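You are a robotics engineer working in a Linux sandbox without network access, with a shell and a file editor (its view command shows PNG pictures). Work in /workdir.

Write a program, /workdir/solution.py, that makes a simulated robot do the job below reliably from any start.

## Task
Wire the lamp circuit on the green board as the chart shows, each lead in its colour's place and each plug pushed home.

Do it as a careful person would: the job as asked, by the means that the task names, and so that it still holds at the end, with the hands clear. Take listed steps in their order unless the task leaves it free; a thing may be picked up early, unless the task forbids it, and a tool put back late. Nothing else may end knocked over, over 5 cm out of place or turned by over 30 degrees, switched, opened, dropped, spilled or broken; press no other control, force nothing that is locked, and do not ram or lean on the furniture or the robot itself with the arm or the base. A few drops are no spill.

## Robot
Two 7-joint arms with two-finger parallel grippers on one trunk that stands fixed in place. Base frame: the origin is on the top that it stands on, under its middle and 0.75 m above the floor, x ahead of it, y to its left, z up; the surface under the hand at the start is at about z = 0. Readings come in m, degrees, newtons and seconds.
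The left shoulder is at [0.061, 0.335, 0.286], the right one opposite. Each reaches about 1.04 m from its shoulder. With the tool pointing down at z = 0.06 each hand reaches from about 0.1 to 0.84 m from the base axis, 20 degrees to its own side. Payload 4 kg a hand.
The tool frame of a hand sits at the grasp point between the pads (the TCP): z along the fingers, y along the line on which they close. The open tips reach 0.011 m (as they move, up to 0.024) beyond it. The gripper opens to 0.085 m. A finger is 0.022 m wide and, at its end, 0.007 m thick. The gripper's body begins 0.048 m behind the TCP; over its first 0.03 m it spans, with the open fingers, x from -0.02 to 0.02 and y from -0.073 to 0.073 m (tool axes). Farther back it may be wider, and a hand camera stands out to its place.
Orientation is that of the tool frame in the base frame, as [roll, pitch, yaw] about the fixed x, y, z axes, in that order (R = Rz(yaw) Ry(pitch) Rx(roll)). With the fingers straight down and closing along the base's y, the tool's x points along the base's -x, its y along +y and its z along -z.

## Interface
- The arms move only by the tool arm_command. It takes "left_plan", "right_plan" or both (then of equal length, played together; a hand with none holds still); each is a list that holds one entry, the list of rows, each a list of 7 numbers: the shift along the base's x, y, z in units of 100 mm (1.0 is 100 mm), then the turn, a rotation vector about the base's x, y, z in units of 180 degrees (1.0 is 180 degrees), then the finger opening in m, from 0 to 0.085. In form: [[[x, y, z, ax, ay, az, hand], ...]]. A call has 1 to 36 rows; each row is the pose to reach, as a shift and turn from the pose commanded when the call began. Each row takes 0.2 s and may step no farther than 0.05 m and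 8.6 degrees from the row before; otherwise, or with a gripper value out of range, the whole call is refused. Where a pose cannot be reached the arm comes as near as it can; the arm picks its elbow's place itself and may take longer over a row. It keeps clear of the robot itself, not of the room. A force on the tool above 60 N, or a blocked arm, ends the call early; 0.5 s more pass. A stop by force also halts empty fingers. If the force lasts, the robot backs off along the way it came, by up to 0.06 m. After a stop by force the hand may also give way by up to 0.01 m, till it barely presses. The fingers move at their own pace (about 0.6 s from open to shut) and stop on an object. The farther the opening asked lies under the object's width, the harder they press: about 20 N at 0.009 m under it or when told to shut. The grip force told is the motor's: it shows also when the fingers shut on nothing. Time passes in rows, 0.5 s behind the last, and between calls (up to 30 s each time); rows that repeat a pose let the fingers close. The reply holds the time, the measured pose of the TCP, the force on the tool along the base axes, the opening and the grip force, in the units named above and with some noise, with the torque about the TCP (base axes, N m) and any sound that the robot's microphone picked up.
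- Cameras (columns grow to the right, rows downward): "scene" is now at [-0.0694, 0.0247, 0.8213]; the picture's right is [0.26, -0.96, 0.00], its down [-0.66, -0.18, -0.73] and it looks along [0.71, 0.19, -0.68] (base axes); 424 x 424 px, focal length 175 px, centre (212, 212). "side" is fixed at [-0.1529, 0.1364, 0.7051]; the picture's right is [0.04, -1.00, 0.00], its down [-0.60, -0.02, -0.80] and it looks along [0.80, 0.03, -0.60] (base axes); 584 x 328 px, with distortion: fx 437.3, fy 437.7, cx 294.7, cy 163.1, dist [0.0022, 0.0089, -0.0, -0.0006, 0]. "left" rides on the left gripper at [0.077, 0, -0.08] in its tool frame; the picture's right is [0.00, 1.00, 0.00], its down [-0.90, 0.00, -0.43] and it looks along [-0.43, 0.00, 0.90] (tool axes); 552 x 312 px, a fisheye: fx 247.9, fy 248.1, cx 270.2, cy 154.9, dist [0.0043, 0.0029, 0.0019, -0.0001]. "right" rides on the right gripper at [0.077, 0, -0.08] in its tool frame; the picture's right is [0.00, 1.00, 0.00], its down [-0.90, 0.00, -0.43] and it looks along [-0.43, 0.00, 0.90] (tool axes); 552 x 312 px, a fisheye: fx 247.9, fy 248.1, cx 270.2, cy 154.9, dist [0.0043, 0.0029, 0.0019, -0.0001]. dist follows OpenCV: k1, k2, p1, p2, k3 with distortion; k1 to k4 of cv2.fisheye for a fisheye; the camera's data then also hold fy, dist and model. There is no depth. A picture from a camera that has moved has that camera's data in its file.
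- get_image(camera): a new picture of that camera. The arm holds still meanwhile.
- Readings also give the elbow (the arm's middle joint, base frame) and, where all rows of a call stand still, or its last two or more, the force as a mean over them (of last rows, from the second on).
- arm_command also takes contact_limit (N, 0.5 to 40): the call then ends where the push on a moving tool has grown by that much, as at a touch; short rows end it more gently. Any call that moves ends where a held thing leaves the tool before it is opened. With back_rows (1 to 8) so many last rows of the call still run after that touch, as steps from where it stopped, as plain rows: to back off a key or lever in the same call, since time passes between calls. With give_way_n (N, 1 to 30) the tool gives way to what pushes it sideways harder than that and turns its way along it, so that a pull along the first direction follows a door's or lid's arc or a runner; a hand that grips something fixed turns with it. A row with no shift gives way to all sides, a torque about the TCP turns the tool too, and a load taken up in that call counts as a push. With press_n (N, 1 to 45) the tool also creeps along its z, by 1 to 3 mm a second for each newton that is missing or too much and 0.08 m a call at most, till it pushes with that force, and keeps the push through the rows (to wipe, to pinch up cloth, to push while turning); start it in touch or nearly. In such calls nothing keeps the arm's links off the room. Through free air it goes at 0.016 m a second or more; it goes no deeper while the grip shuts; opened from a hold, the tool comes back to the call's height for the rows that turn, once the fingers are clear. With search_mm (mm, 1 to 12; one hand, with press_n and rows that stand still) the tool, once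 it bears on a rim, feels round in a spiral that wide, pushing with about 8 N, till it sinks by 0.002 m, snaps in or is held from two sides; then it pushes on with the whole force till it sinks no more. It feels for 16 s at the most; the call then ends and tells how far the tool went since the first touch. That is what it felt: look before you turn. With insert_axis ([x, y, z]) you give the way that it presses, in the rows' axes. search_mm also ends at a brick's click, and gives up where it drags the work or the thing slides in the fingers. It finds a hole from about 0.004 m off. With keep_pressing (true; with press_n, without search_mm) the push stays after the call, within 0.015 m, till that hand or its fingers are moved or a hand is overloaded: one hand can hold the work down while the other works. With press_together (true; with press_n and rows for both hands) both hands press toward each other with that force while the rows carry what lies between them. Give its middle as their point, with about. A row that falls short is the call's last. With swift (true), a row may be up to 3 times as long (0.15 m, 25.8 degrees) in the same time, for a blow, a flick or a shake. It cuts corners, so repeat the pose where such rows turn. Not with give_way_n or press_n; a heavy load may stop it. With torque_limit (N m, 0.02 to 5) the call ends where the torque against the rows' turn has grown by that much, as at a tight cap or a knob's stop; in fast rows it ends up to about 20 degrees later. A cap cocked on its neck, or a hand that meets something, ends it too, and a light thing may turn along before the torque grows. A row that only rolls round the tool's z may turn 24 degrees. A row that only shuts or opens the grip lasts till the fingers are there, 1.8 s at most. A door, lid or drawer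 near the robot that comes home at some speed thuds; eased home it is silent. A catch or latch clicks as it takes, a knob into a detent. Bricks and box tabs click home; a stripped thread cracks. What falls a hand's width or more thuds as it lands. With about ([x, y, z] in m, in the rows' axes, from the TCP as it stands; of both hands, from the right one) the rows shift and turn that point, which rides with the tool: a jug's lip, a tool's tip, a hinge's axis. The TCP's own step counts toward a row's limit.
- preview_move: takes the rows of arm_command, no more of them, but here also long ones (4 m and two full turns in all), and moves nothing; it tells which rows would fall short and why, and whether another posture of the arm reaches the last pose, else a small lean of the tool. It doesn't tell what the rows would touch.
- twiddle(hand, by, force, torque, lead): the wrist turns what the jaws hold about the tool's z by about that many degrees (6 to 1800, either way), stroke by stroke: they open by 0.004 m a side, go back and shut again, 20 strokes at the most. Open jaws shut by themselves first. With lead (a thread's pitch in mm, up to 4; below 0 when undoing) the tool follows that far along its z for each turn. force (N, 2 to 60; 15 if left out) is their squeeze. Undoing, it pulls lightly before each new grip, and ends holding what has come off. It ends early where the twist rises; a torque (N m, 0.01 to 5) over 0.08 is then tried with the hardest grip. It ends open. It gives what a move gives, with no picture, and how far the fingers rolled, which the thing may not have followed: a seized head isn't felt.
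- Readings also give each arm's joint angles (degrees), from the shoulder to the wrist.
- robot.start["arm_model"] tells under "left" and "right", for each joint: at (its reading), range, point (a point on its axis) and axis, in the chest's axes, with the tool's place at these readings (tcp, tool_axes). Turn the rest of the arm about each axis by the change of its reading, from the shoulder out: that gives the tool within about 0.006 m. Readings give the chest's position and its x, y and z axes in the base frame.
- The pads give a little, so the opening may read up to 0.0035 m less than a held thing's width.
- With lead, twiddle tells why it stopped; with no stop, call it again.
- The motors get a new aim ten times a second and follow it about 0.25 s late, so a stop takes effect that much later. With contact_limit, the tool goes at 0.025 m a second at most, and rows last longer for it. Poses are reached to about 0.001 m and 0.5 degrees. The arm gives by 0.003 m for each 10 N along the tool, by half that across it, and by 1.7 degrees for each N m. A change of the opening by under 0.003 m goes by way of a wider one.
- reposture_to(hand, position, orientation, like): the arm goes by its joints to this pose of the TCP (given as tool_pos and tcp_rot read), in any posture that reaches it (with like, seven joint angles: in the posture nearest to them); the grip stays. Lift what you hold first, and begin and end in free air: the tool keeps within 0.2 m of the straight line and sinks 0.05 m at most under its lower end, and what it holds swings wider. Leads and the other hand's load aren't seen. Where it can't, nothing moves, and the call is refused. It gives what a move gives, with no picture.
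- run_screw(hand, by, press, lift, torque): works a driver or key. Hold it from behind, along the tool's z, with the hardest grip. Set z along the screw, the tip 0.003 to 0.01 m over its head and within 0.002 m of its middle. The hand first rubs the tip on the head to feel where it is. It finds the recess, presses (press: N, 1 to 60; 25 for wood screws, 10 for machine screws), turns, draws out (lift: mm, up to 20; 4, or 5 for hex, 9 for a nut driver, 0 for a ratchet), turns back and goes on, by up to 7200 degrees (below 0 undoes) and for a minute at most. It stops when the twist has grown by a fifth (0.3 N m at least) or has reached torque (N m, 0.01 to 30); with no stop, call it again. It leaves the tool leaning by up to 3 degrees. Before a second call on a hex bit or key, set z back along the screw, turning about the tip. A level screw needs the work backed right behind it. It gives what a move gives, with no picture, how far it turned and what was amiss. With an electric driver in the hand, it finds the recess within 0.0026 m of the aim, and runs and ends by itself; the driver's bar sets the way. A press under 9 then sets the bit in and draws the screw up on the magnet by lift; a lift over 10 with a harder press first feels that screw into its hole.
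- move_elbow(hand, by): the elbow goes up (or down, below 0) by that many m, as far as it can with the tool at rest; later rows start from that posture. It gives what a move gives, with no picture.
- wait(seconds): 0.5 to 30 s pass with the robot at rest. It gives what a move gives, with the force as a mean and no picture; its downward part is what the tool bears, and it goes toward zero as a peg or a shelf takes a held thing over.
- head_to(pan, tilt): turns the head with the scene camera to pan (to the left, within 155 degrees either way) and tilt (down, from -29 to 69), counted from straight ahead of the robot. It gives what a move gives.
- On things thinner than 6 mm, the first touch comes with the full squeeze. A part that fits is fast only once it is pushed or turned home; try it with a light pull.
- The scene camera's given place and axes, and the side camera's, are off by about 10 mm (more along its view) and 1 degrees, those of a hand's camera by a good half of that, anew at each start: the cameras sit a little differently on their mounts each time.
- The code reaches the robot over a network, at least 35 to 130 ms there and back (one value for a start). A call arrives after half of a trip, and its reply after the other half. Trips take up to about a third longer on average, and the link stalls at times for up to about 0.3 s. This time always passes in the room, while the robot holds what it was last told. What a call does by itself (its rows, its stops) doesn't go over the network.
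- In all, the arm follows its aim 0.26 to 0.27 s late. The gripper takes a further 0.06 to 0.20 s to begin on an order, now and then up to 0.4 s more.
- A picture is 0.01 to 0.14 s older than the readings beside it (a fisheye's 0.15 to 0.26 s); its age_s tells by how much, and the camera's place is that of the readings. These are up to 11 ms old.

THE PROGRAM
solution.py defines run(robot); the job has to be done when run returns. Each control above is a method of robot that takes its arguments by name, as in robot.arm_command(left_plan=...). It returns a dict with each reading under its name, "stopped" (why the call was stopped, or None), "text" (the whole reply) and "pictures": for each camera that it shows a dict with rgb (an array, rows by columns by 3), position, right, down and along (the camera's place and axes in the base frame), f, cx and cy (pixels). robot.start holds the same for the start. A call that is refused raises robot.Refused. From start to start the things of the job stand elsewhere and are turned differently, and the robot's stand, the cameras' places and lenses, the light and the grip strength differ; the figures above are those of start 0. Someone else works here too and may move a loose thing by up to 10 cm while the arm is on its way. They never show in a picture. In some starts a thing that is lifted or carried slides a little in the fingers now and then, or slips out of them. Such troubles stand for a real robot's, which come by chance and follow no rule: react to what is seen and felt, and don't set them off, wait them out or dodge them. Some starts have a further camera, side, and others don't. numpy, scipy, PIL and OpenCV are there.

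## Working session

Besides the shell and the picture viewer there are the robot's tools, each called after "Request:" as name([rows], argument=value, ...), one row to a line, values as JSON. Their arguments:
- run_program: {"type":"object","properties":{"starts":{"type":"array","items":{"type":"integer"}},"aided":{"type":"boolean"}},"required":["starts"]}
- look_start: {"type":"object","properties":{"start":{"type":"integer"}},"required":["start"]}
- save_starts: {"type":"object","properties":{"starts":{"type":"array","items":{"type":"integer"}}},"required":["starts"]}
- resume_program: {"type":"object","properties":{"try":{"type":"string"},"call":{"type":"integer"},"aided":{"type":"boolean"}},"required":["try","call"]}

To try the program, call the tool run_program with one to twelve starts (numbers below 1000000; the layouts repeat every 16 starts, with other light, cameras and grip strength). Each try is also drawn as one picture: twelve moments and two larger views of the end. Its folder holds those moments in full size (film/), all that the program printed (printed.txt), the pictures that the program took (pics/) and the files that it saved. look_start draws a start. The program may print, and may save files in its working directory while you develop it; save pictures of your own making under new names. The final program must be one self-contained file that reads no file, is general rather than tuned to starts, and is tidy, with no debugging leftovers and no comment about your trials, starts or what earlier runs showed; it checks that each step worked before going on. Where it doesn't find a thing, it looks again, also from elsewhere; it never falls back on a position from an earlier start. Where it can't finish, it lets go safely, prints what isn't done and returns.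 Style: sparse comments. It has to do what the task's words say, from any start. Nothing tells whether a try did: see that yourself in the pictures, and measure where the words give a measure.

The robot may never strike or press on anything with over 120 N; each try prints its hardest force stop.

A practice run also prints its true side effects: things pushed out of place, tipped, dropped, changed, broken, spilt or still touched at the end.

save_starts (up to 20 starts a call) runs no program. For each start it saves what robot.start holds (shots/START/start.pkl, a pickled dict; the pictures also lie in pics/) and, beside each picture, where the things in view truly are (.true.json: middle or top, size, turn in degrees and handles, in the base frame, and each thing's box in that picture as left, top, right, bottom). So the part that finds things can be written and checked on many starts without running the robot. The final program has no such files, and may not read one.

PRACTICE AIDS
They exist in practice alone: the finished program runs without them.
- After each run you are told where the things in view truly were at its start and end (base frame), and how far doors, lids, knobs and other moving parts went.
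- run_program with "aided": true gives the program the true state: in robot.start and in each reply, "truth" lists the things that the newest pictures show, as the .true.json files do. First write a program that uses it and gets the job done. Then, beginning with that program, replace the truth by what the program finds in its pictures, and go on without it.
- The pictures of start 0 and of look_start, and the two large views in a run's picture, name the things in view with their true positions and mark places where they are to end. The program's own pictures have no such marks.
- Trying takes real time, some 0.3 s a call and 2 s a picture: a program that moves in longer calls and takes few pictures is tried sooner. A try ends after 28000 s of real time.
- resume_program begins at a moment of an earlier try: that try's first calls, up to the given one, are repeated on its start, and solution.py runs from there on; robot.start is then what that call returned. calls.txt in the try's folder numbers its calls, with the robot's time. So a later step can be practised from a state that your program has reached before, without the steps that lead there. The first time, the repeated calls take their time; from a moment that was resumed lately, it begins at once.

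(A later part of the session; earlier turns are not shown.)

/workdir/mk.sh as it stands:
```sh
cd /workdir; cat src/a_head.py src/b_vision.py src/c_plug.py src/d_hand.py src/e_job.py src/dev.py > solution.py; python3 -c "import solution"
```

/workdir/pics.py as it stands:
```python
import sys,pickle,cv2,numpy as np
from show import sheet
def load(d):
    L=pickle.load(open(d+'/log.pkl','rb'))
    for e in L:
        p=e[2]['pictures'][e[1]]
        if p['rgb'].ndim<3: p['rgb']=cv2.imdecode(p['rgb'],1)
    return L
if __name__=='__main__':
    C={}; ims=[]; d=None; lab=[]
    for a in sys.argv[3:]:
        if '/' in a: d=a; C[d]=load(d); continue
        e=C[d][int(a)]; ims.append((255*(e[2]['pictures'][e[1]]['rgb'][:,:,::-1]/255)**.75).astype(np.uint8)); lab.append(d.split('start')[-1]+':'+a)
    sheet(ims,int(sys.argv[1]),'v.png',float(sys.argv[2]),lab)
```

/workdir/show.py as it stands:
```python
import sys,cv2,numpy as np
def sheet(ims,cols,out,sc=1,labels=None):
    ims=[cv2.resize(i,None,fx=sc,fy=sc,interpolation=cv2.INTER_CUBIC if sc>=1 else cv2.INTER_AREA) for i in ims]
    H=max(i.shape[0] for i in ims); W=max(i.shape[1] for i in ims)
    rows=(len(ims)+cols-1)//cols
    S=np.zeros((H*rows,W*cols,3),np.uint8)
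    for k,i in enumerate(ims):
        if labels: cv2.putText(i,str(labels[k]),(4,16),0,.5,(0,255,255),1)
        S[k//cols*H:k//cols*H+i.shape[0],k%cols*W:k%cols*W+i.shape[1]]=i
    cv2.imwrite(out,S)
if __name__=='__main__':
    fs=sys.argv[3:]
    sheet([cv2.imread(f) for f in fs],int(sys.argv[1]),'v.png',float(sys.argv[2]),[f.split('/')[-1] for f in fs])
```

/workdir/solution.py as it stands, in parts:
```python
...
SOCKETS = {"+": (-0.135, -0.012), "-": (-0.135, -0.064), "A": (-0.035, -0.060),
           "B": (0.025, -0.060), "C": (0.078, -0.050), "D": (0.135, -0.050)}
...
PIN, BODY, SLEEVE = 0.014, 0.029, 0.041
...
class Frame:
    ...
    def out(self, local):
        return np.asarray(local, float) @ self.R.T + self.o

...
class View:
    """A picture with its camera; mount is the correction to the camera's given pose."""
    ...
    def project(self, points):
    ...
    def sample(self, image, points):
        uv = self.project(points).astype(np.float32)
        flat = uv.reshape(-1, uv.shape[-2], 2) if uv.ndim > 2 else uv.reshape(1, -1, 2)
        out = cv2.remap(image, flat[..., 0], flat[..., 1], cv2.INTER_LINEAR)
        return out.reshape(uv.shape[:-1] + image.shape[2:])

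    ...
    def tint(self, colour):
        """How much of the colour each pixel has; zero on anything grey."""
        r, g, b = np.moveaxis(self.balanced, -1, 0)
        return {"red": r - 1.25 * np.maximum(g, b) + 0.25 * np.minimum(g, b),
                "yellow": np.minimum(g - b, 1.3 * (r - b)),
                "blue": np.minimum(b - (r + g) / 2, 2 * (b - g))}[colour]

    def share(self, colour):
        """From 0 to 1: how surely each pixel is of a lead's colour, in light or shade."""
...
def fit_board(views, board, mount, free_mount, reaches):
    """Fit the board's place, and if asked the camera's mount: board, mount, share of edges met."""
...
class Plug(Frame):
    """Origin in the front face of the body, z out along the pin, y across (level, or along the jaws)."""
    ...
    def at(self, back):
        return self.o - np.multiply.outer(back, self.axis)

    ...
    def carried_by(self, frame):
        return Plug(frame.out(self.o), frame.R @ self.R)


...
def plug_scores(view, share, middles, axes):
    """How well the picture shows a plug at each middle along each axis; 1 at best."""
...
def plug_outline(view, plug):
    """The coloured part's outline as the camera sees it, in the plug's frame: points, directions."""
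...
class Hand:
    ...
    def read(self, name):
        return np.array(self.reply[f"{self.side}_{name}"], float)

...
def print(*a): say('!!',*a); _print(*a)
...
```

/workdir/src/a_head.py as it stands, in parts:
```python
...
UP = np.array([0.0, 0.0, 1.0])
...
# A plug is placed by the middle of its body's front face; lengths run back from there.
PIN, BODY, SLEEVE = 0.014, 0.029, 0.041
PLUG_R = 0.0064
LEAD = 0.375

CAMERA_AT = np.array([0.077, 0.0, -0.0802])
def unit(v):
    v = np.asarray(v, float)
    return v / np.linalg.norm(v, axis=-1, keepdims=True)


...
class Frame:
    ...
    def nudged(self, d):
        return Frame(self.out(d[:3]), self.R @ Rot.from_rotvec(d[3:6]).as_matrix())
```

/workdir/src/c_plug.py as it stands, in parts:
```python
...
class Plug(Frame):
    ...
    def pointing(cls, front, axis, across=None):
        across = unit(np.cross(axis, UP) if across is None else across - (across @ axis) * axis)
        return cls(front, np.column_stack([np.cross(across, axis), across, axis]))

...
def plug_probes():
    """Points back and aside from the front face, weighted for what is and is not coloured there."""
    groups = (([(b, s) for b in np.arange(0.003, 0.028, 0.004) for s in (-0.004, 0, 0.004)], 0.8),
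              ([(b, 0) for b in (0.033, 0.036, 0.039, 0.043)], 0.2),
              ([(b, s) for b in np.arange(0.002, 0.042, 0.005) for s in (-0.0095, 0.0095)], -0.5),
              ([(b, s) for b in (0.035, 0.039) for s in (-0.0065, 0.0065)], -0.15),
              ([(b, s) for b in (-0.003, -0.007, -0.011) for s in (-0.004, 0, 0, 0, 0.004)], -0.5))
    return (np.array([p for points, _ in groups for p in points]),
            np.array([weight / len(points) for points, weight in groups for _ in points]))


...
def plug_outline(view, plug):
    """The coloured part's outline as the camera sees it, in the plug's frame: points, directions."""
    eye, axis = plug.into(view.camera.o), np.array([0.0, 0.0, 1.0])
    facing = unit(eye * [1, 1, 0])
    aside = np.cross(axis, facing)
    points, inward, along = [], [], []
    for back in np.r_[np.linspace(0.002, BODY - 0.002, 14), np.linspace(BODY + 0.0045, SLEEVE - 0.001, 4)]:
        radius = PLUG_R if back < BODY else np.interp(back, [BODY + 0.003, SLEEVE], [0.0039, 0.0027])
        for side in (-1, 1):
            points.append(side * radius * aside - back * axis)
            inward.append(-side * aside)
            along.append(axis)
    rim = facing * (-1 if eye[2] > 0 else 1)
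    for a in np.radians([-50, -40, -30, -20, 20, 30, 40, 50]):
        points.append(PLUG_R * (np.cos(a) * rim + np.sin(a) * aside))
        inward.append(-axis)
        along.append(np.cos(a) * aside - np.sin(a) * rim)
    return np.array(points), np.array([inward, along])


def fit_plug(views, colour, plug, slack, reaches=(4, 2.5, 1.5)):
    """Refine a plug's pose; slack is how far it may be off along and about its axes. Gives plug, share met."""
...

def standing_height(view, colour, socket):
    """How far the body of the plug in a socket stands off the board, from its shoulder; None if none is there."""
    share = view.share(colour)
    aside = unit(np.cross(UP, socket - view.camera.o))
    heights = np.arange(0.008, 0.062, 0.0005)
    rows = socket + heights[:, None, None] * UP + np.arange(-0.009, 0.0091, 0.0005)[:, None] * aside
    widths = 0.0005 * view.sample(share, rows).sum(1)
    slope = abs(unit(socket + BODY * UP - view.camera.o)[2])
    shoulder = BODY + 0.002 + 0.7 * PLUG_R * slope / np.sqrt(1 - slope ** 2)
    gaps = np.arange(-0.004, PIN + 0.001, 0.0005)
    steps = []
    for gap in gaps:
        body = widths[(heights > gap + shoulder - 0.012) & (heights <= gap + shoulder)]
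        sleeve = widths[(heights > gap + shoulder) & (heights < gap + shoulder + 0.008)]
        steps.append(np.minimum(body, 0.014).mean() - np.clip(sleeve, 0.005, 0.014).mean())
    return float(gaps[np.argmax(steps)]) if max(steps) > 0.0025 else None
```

```bash
cd /workdir; cat > hold.py <<'E'
import sys
from solution import *
from pics import load
from show import sheet
C={}; ims=[]; lab=[]
for a in sys.argv[1:]:
    if '/' in a: d=a; C[d]=load(d); continue
    n,cam,r,s=C[d][int(a)]
    v=View(r['pictures'][cam],s['mount'])
    im=(255*(v.rgb[:,:,::-1]/255)**.7).astype(np.uint8)
    K=5
    big=cv2.resize(im,None,fx=K,fy=K,interpolation=cv2.INTER_CUBIC)
    c=np.array([270,200])
    if s['held'] is not None:
        p=Plug(*s['held']).carried_by(Frame(*s['tool']))
        pts,_=plug_outline(v,p)
        for u in v.project(np.r_[p.out(pts),p.at(np.array([-PIN]))]): cv2.circle(big,tuple(((u+.5)*K).astype(int)),1,(0,255,0),-1)
        c=v.project(p.at(.01))
    b=Frame(*s['board'])
    for x,y in SOCKETS.values():
        u=v.project(b.out([x,y,0])); cv2.circle(big,tuple(((u+.5)*K).astype(int)),2,(255,0,255),-1)
    x,y=(c*K).astype(int); y=min(max(y,330),big.shape[0]-330)
    ims.append(big[y-330:y+330,x-200:x+200].copy()); lab.append(a)
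sheet(ims,4,'v.png',1,lab)
E
python3 hold.py runs/008_start0 47 48 56 57 64 71 76 39; cp v.png v2.png; python3 pics.py 2 1.6 runs/008_start0 14 23 32 41 58 59
```

```text
(no output)
```

View /workdir/v2.png

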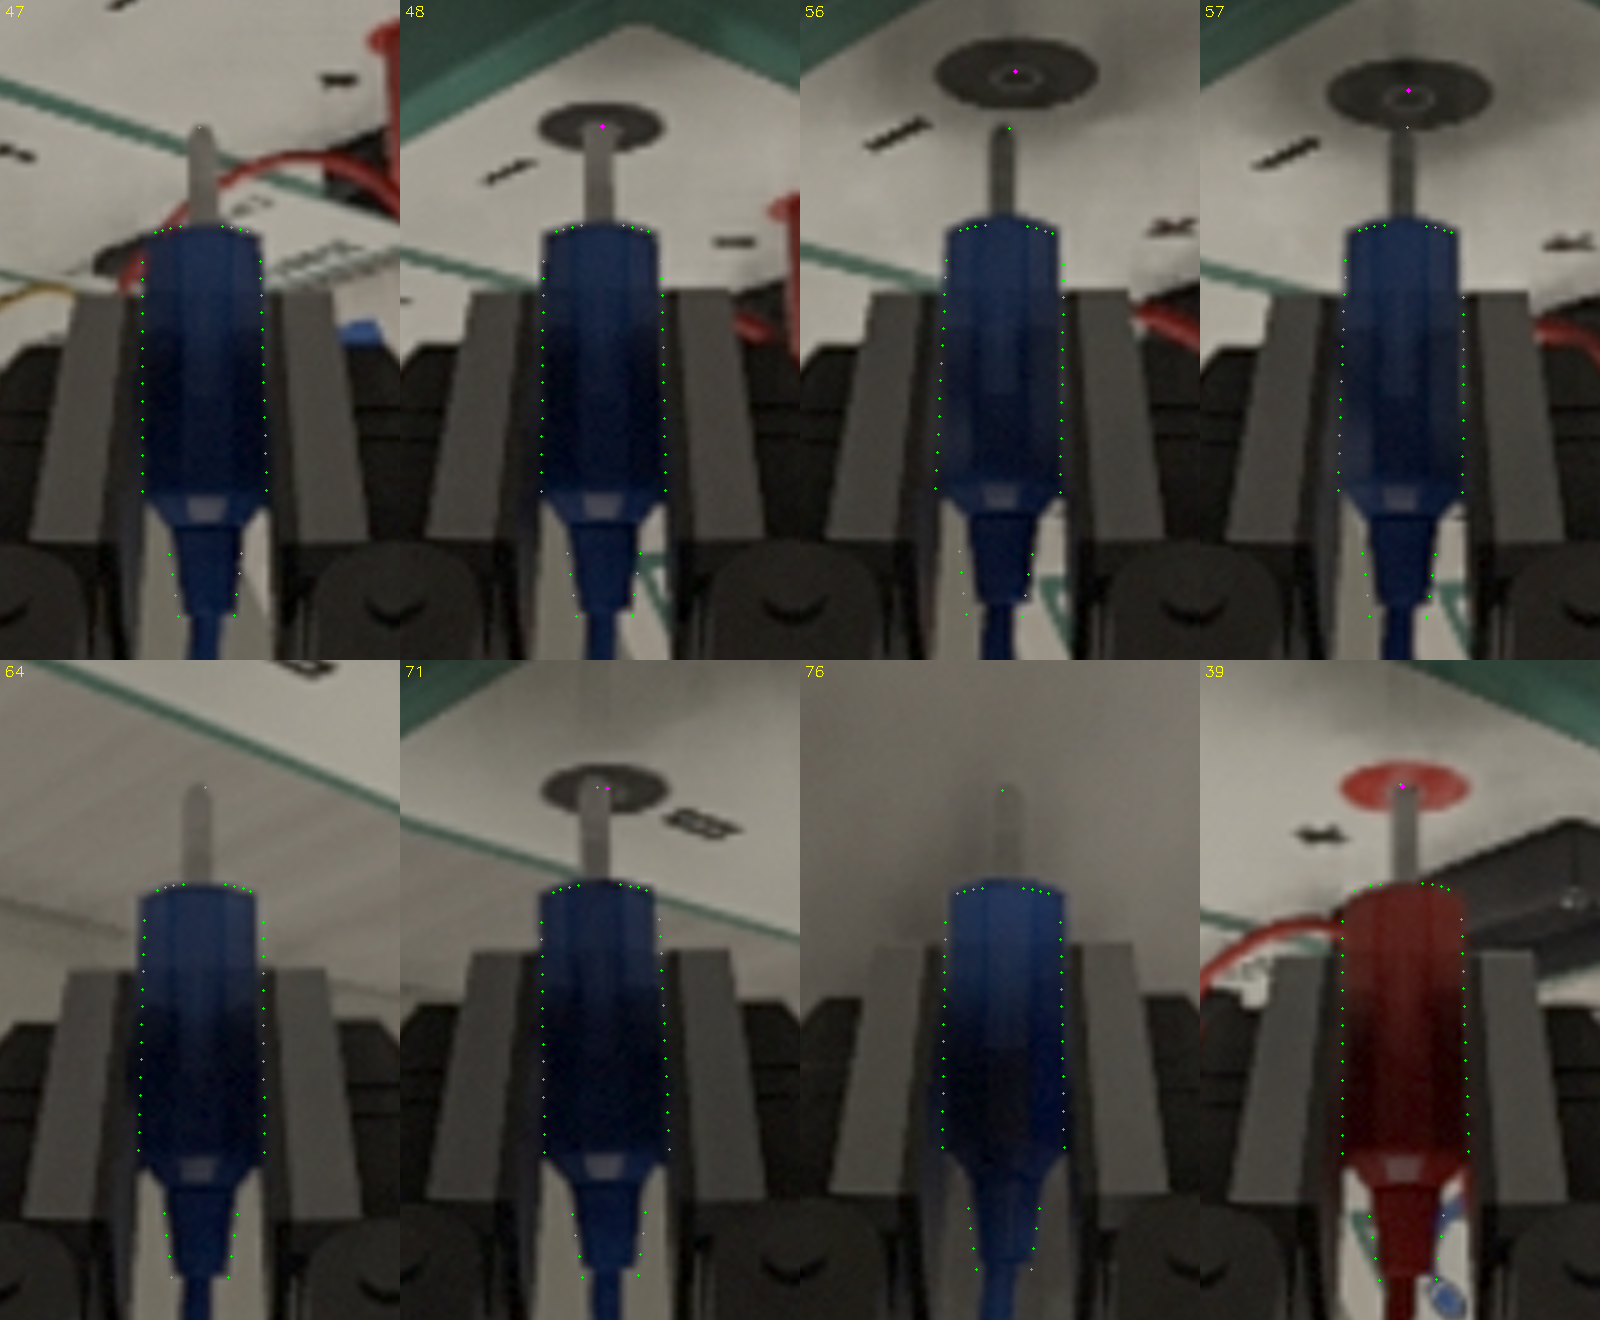

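View /workdir/v.png

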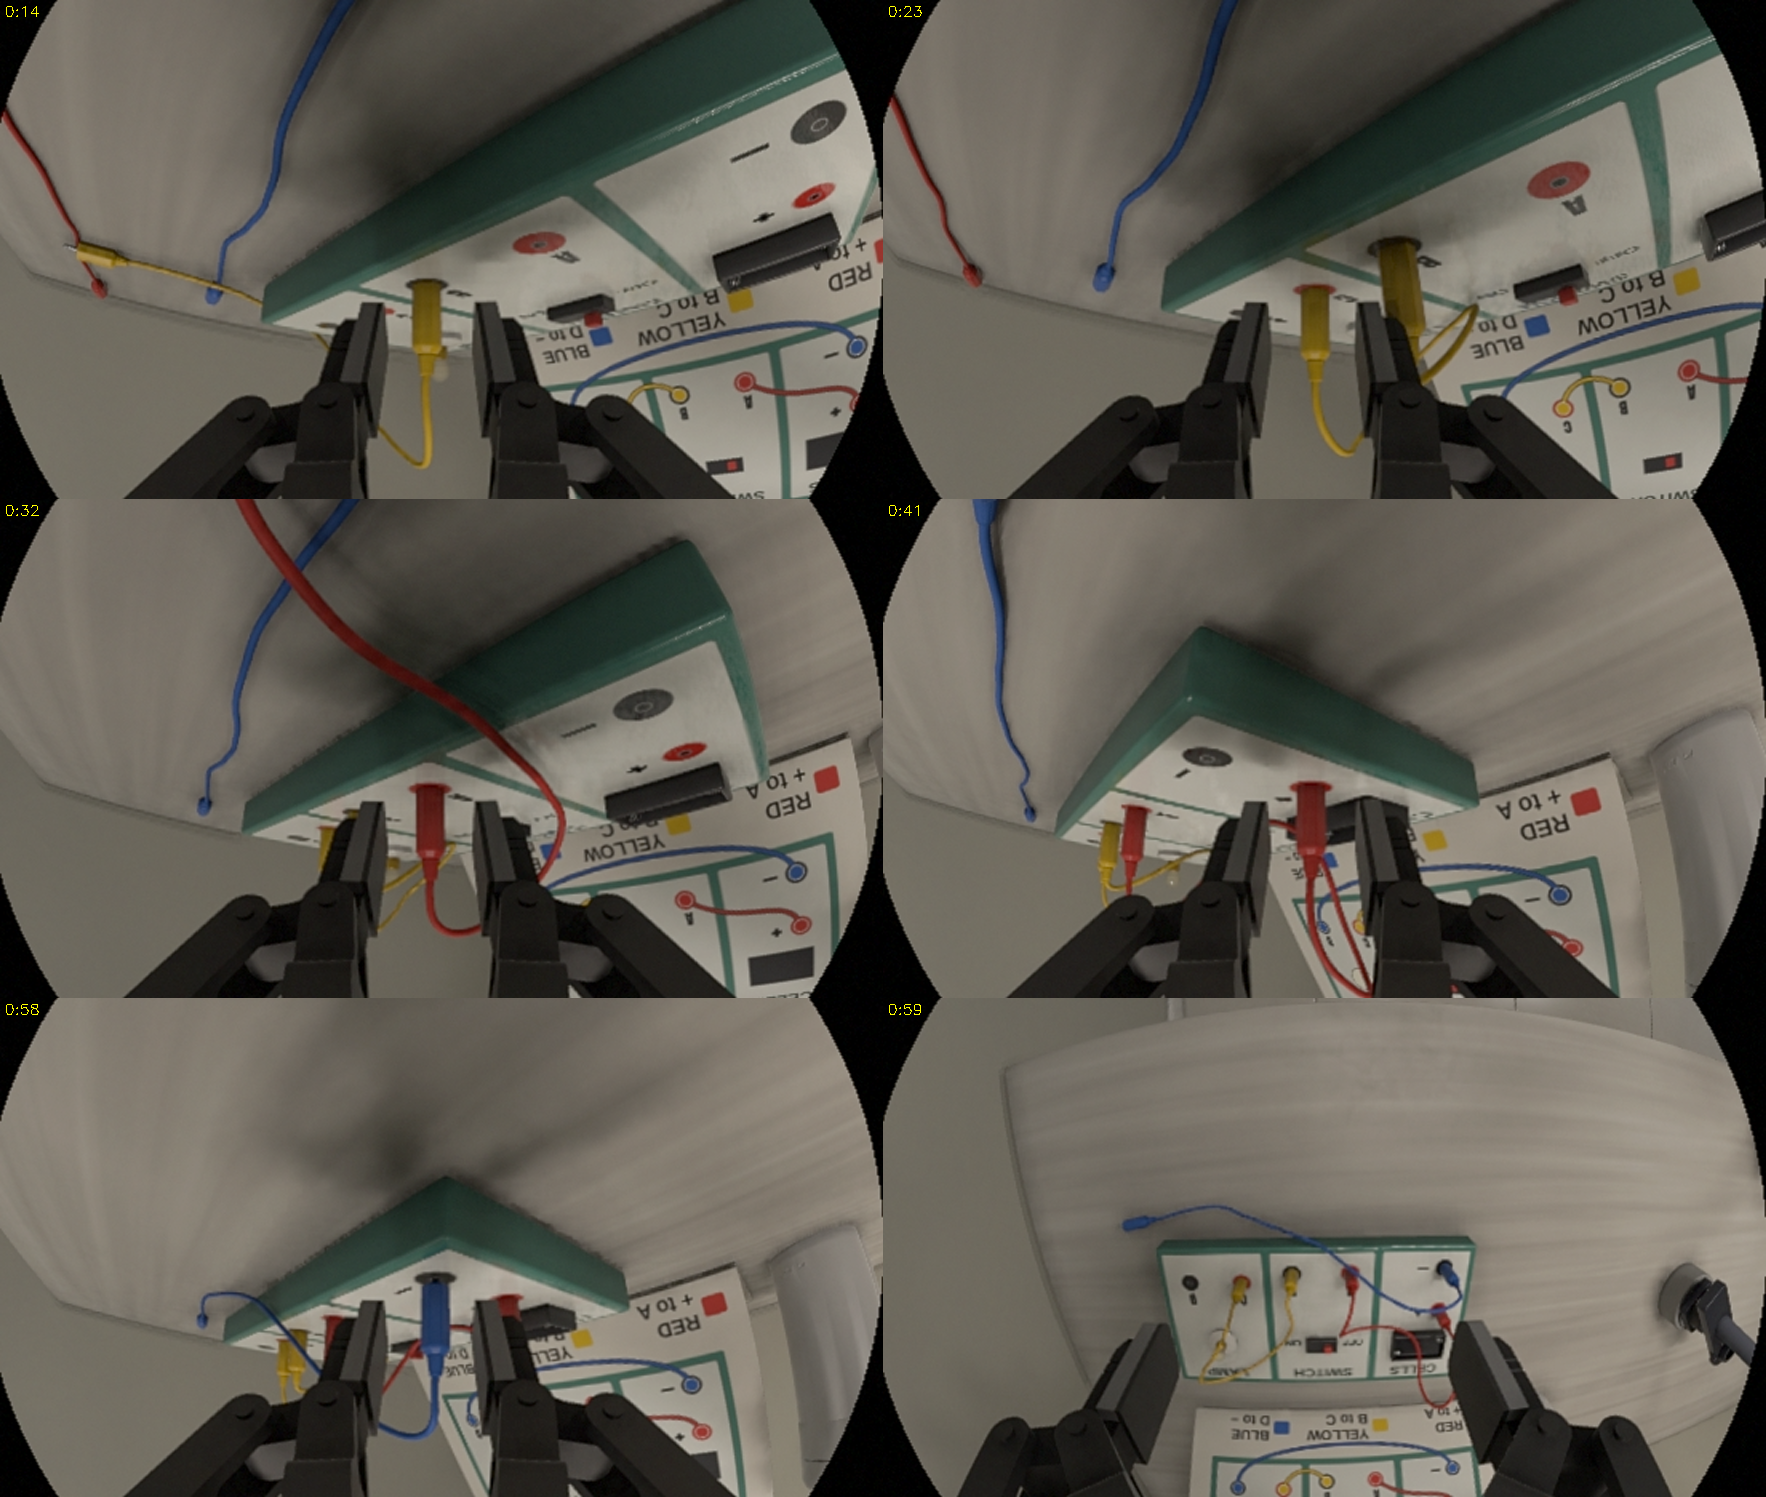

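```bash
cd /workdir; cat > t3.py <<'E'
import sys
from solution import *
from pics import load
L=load('runs/008_start0')
def prof(i,colour):
    n,cam,r,s=L[i]; v=View(r['pictures'][cam],s['mount'])
    p=Plug(*s['held']).carried_by(Frame(*s['tool']))
    sl=np.arange(-.012,.0121,.001)
    print(i,(plug_scores(v,v.share(colour),p.at(BODY/2-sl),p.axis)*100).round().astype(int))
    b=np.arange(-.016,.046,.002)
    for a in (.0045,):
        print('  tint',v.sample(v.tint(colour),p.at(b)+a*p.R[:,1]).round().astype(int))
        print('  share',(v.sample(v.share(colour),p.at(b)+a*p.R[:,1])*10).round().astype(int))
for i,c in ((76,'blue'),(63,'blue'),(48,'blue'),(39,'red'),(22,'yellow'),(13,'yellow')): prof(i,c)
E
python3 t3.py
```

```text
76 [17 18 21 23 31 42 45 46 54 65 67 69 76 86 86 87 88 89 83 74 73 73 64 58 56]
  tint [ 1  0  0 -1 -1 -1  0 28 41 39 34 29 25 22 21 20 19 18 19 20 19 17 18 12  5  3  0  1 -2 -1 -2]
  share [ 0  0  0  0  0  0  0 10 10 10 10 10 10 10 10 10 10 10 10 10 10 10 10  7  0  0  0  0  0  0  0]
63 [16 19 19 20 24 28 40 46 47 51 64 68 69 73 83 86 86 88 87 85 77 74 74 73 63]
  tint [-1 -1 -2 -1 -1 -1 20 37 37 34 30 27 25 17 13 13 13 11 10  9  6  9  9  6  3  1  0 -1 -2 -3 -3]
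  share [ 0  0  0  0  0  0  8 10 10 10 10 10 10 10 10 10 10 10 10 10  6  9  8  2  0  0  0  0  0  0  0]
48 [24 29 30 35 47 53 54 59 71 77 78 83 95 95 96 95 93 87 85 79 77 73 69 65 65]
  tint [ 0  1 -3  6  5  5  6  9 23 24 25 21 18 12  9  7  8  8  8  9  8 12 19 12  4 -2 -3 -4  3 -1  0]
  share [ 0  0  0  0  0  0  0  1 10 10 10 10 10 10  8  6  8  9  9  9  9 10 10  2  0  0  0  0  0  0  0]
39 [27 33 33 39 52 58 57 63 76 82 81 85 91 92 89 81 69 63 70 60 54 48 52 48 49]
  tint [ 34  65  55  -2  -7  -5  -3   9  35  35  34  30  25  19  13  10  10   9  10  11  10  12  26  20 -27 -34 -13  -9 -13 -59 -21]
  share [ 7 10 10  0  0  0  0  4 10 10 10 10 10 10 10 10 10  9 10 10 10 10 10  7  0  0  0  0  0  0  0]
22 [16 18 16 26 35 38 38 47 57 60 60 70 80 78 76 79 79 70 69 70 67 62 59 58 58]
  tint [ 2  1  1  0 -1 -1 -2  5 21 21 18 16 15 13 14 14 15 12 11  9  8  8 17 11  3  3  3  3  2  2  2]
  share [ 0  0  0  0  0  0  0  0  8  7  7  6  6  3  4  2  3  0  0  0  0  6 10  3  0  0  0  0  0  0  0]
13 [ 28  33  34  43  52  57  58  67  76  81  82  90 100 100  98  98  96  88  85  81  80  75  69  66  66]
  tint [  0   0   0  -2 -10 -17  -8   2  31  34  32  30  28  26  22  19  19  19  20  19  14  14  21  10   2   2   2   3   4   4   4]
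  share [ 0  0  0  0  0  0  0  0 10 10 10 10 10 10 10 10 10 10 10 10 10 10 10  2  0  0  0  0  0  0  0]
```

```bash
cd /workdir; python3 - <<'E'
s=open('src/a_head.py').read()
s=s.replace("PIN, BODY, SLEEVE = 0.014, 0.029, 0.041\nPLUG_R = 0.0064\nLEAD = 0.375\n","PIN, BODY, NECK, SLEEVE = 0.014, 0.0274, 0.0307, 0.0395\nPLUG_R, NECK_R, SLEEVE_R = 0.0064, 0.0037, 0.0027\n")
open('src/a_head.py','w').write(s)
s=open('src/c_plug.py').read()
a=s.index("    for back in np.r_[np.linspace(0.002, BODY"); b=s.index("    rim = facing")
s=s[:a]+'''    for start, end, first, last, count in ((0, BODY, PLUG_R, PLUG_R, 12), (BODY, NECK, PLUG_R, NECK_R, 3),
                                           (NECK, SLEEVE, NECK_R, SLEEVE_R, 4)):
        for part in (np.arange(count) + 1) / (count + 1):
            for side in (aside, -aside):
                points.append((first + part * (last - first)) * side - (start + part * (end - start)) * axis)
                along.append(unit((last - first) * side - (end - start) * axis))
                inward.append(unit((last - first) * -axis - (end - start) * side))
'''+s[b:]
s=s.replace("np.arange(0.003, 0.028, 0.004)","np.arange(0.002, 0.027, 0.004)").replace("(0.033, 0.036, 0.039, 0.043)","(0.031, 0.034, 0.038, 0.042)").replace("for b in (0.035, 0.039) for s","for b in (0.033, 0.037) for s").replace("(-0.003, -0.007, -0.011)","(-0.002, -0.006, -0.010)")
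a=s.index("def standing_height")
s=s[:a]+'''def slide_plug(view, colour, plug, slides):
    """Which slide along its axis best fits the plug's front and shoulder: score, slide."""
    points, (inward, _) = plug_outline(view, plug)
    ends = abs(inward[:, 2]) > 0.3
    moved = plug.out(points[ends]) + slides[:, None, None] * plug.axis
    share = view.share(colour)
    contrast = sum(view.sample(share, moved + step * inward[ends] @ plug.R.T) * np.sign(step)
                   for step in (0.0005, 0.0012, -0.0005, -0.0012)).mean(1) / 2
    scores = plug_scores(view, share, plug.at(BODY / 2 - slides), plug.axis)
    best = (scores + 0.5 * contrast).argmax()
    return float(scores[best]), float(slides[best])
'''
open('src/c_plug.py','w').write(s)
E
sh mk.sh; cat > t3.py <<'E'
import sys
from solution import *
from pics import load
L=load('runs/008_start0')
def col(i): return 'yellow' if i<24 else 'red' if i<42 else 'blue'
rng=np.random.default_rng(0)
for i,(n,cam,r,s) in enumerate(L):
    if s['held'] is None: continue
    c=col(i); v=View(r['pictures'][cam],s['mount'])
    p=Plug(*s['held']).carried_by(Frame(*s['tool']))
    T=np.array([t['centre'] for t in r['truth'] if t['name']==c+' plug']); T=T[np.linalg.norm(T-p.o,axis=1).argmin()]
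    out=[]
    for d in (0,.006,-.007):
        q=p.nudged([0,0,d,0,0,0])
        sc,sl=slide_plug(v,c,q,np.arange(-.014,.0141,.0005))
        q,met=fit_plug([v],c,q.nudged([0,0,sl,0,0,0]),[0.0001, 0.001, 0.004, 0.03, 0.002],(3,2,1.5))
        out.append(f'{sc:.2f} {(sl+d)*1e3:5.1f} {met:.2f} {((T-q.o)@q.R*1e3).round(1)}')
    print(i,c,*out,sep=' | ')
for i,name in ((14,'B'),(23,'C'),(23,'B'),(32,'A'),(41,'+'),(41,'A'),(58,'-'),(59,'-'),(59,'A'),(59,'B'),(59,'C'),(59,'+'),(59,'D')):
    n,cam,r,s=L[i]; v=View(r['pictures'][cam],s['mount']); c={'+':'red','A':'red','B':'yellow','C':'yellow'}.get(name,'blue')
    b=Frame(*s['board']); b2,_,m=fit_board([v],b,s['mount'],False,(5,3,2,2))
    p=Plug.pointing(b2.out([*SOCKETS[name],0]),-UP,np.array([1.,0,0]))
    sc,sl=slide_plug(v,c,p,-np.arange(-.002,.014,.0005))
    q,met=fit_plug([v],c,p.nudged([0,0,sl,0,0,0]),[0.0003, 0.0003, 0.004, 0.03, 0.03],(3,2,1.5))
    print(i,name,round(m,2),round(sc,2),-sl*1e3,round(met,2),(q.o-p.o).round(4)*1e3)
E
python3 t3.py
```

```text
Traceback (most recent call last):
  File "/workdir/t3.py", line 18, in <module>
    print(i,c,*out,sep=' | ')
    ~~~~~^^^^^^^^^^^^^^^^^^^^
TypeError: print() got an unexpected keyword argument 'sep'
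```

```bash
cd /workdir; sed -i 's/^from pics import load/from pics import load\nfrom builtins import print/' t3.py; python3 t3.py
```

```text
10 | yellow | 0.86   0.5 0.89 [ -2.   -0.3 -12.5] | 0.86   0.5 0.89 [ -2.   -0.3 -12.5] | 0.86   0.5 0.89 [ -2.   -0.3 -12.5]
11 | yellow | 0.87   0.0 0.72 [ -0.5  -0.4 -12. ] | 0.87   0.0 0.72 [ -0.5  -0.4 -12. ] | 0.87   0.0 0.72 [ -0.5  -0.4 -12. ]
12 | yellow | 0.87  -0.5 0.74 [ -1.   -0.4 -11.8] | 0.87  -0.5 0.74 [ -1.   -0.4 -11.8] | 0.87  -0.5 0.74 [ -1.   -0.4 -11.8]
13 | yellow | 0.87  -0.5 0.83 [ -0.2  -0.4 -12.5] | 0.87  -0.5 0.83 [ -0.2  -0.4 -12.5] | 0.87  -0.5 0.83 [ -0.2  -0.4 -12.5]
19 | yellow | 0.86   0.5 0.85 [ -0.   -0.3 -12.6] | 0.86   0.5 0.85 [ -0.   -0.3 -12.6] | 0.86   0.5 0.85 [ -0.   -0.3 -12.6]
20 | yellow | 0.83  -0.5 0.67 [  0.9  -0.7 -12.5] | 0.83  -0.5 0.67 [  0.9  -0.7 -12.5] | 0.83  -0.5 0.67 [  0.9  -0.7 -12.5]
21 | yellow | 0.86   0.0 0.74 [  0.7  -1.  -12.5] | 0.86   0.0 0.74 [  0.7  -1.  -12.5] | 0.86   0.0 0.74 [  0.7  -1.  -12.5]
22 | yellow | 0.69   0.0 0.67 [  1.3  -0.7 -12.2] | 0.69   0.0 0.67 [  1.3  -0.7 -12.2] | 0.69   0.0 0.67 [  1.3  -0.7 -12.2]
28 | red | 0.84   0.5 0.74 [ -0.7   0.  -13. ] | 0.84   0.5 0.74 [ -0.7   0.  -13. ] | 0.84   0.5 0.74 [ -0.7   0.  -13. ]
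29 | red | 0.88  -0.5 0.76 [  0.5  -0.6 -12.5] | 0.88  -0.5 0.76 [  0.5  -0.6 -12.5] | 0.88  -0.5 0.76 [  0.5  -0.6 -12.5]
30 | red | 0.91   0.0 0.78 [  0.7  -0.4 -13. ] | 0.91   0.0 0.78 [  0.7  -0.4 -13. ] | 0.91   0.0 0.78 [  0.7  -0.4 -13. ]
31 | red | 0.89  -0.5 0.93 [  0.5  -1.  -12.4] | 0.89  -0.5 0.93 [  0.5  -1.  -12.4] | 0.89  -0.5 0.93 [  0.5  -1.  -12.4]
37 | red | 0.86   0.5 1.00 [ -2.1  -0.5 -12.7] | 0.86   0.5 1.00 [ -2.1  -0.5 -12.7] | 0.86   0.5 1.00 [ -2.1  -0.5 -12.7]
38 | red | 0.80   0.0 0.67 [ -1.   0. -12.] | 0.80   0.0 0.67 [ -1.   0. -12.] | 0.80   0.0 0.67 [ -1.   0. -12.]
39 | red | 0.83   0.0 0.61 [ -1.   -0.1 -12.2] | 0.83   0.0 0.61 [ -1.   -0.1 -12.2] | 0.83   0.0 0.61 [ -1.   -0.1 -12.2]
40 | red | 0.91   0.5 0.89 [ -0.2  -1.  -12.6] | 0.91   0.5 0.89 [ -0.2  -1.  -12.6] | 0.91   0.5 0.89 [ -0.2  -1.  -12.6]
46 | blue | 0.86   0.5 0.91 [  0.6  -0.9 -13.8] | 0.86   0.5 0.91 [  0.6  -0.9 -13.8] | 0.86   0.5 0.91 [  0.6  -0.9 -13.8]
47 | blue | 0.90   0.0 0.57 [  0.6  -0.4 -12. ] | 0.90   0.0 0.57 [  0.6  -0.4 -12. ] | 0.90   0.0 0.57 [  0.6  -0.4 -12. ]
48 | blue | 0.85   0.0 0.57 [  0.6  -0.5 -11.2] | 0.85   0.0 0.57 [  0.6  -0.5 -11.2] | 0.85   0.0 0.57 [  0.6  -0.5 -11.2]
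53 | blue | 0.89   1.0 0.87 [ -0.7  -0.4 -13.2] | 0.89   1.0 0.87 [ -0.7  -0.4 -13.2] | 0.89   1.0 0.87 [ -0.7  -0.4 -13.2]
54 | blue | 0.89  -0.5 0.61 [  0.4  -0.1 -11.1] | 0.89  -0.5 0.61 [  0.4  -0.1 -11.1] | 0.89  -0.5 0.61 [  0.4  -0.1 -11.1]
55 | blue | 0.82   0.5 0.59 [  0.5  -0.5 -11.4] | 0.82   0.5 0.59 [  0.5  -0.5 -11.4] | 0.82   0.5 0.59 [  0.5  -0.5 -11.4]
56 | blue | 0.89   1.0 0.65 [  0.7  -0.4 -11.7] | 0.89   1.0 0.65 [  0.7  -0.4 -11.7] | 0.89   1.0 0.65 [  0.7  -0.4 -11.7]
57 | blue | 0.89   0.5 0.72 [  0.2  -1.2 -11.8] | 0.89   0.5 0.72 [  0.2  -1.2 -11.8] | 0.89   0.5 0.72 [  0.2  -1.2 -11.8]
63 | blue | 0.83   3.0 0.54 [  0.4   0.4 -12.8] | 0.83   3.0 0.54 [  0.4   0.4 -12.8] | 0.83   3.0 0.54 [  0.4   0.4 -12.8]
64 | blue | 0.86   0.0 0.52 [  0.6  -1.3 -11.5] | 0.86   0.0 0.52 [  0.6  -1.3 -11.5] | 0.86   0.0 0.52 [  0.6  -1.3 -11.5]
69 | blue | 0.83   0.5 0.57 [ -0.1  -0.1 -13.5] | 0.83   0.5 0.57 [ -0.1  -0.1 -13.5] | 0.83   0.5 0.57 [ -0.1  -0.1 -13.5]
70 | blue | 0.81   0.0 0.52 [  0.5  -0.8 -12.1] | 0.81   0.0 0.52 [  0.5  -0.8 -12.1] | 0.81   0.0 0.52 [  0.5  -0.8 -12.1]
71 | blue | 0.83   0.5 0.48 [  0.4  -0.4 -11.7] | 0.83   0.5 0.48 [  0.4  -0.4 -11.7] | 0.83   0.5 0.48 [  0.4  -0.4 -11.7]
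76 | blue | 0.75   1.0 0.74 [  1.    0.8 -13.1] | 0.75   1.0 0.74 [  1.    0.8 -13.1] | 0.75   1.0 0.74 [  1.    0.8 -13.1]
77 | blue | 0.93  -4.5 0.54 [  1.4  -0.8 -12. ] | 0.93  -4.5 0.54 [  1.4  -0.8 -12. ] | 0.93  -4.5 0.54 [  1.4  -0.8 -12. ]
78 | blue | 0.91   1.0 0.52 [  1.5  -0.3 -12.9] | 0.91   1.0 0.52 [  1.5  -0.3 -12.9] | 0.91   1.0 0.52 [  1.5  -0.3 -12.9]
14 B 0.69 0.9 -0.5 0.96 [ 0.7 -0.   1. ]
23 C 0.71 0.95 1.0 0.98 [0.2 0.  1.1]
23 B 0.71 0.71 -1.5 0.59 [-0.2 -0.1  0.7]
32 A 0.71 0.95 -1.5 0.87 [ 0.1 -0.  -0.9]
41 + 0.65 0.86 -1.5 0.78 [-0.4 -0.  -1.3]
41 A 0.65 0.97 -0.5 0.93 [-0.1  0.  -0.5]
58 - 0.6 0.87 4.0 0.74 [-0.   0.   4.6]
59 - 0.9 0.66 -2.0 0.91 [-0.1 -0.3  2.1]
59 A 0.9 0.79 3.4999999999999996 0.8 [-0.1 -0.   6.3]
59 B 0.9 0.49 5.0 0.91 [-0.2 -0.1  4.1]
59 C 0.9 0.71 -2.0 0.96 [0.  0.1 2. ]
59 + 0.9 0.88 7.5 0.78 [-0.  -0.1  3.3]
59 D 0.9 0.0 -2.0 0.24 [-0.   0.   0.4]
```

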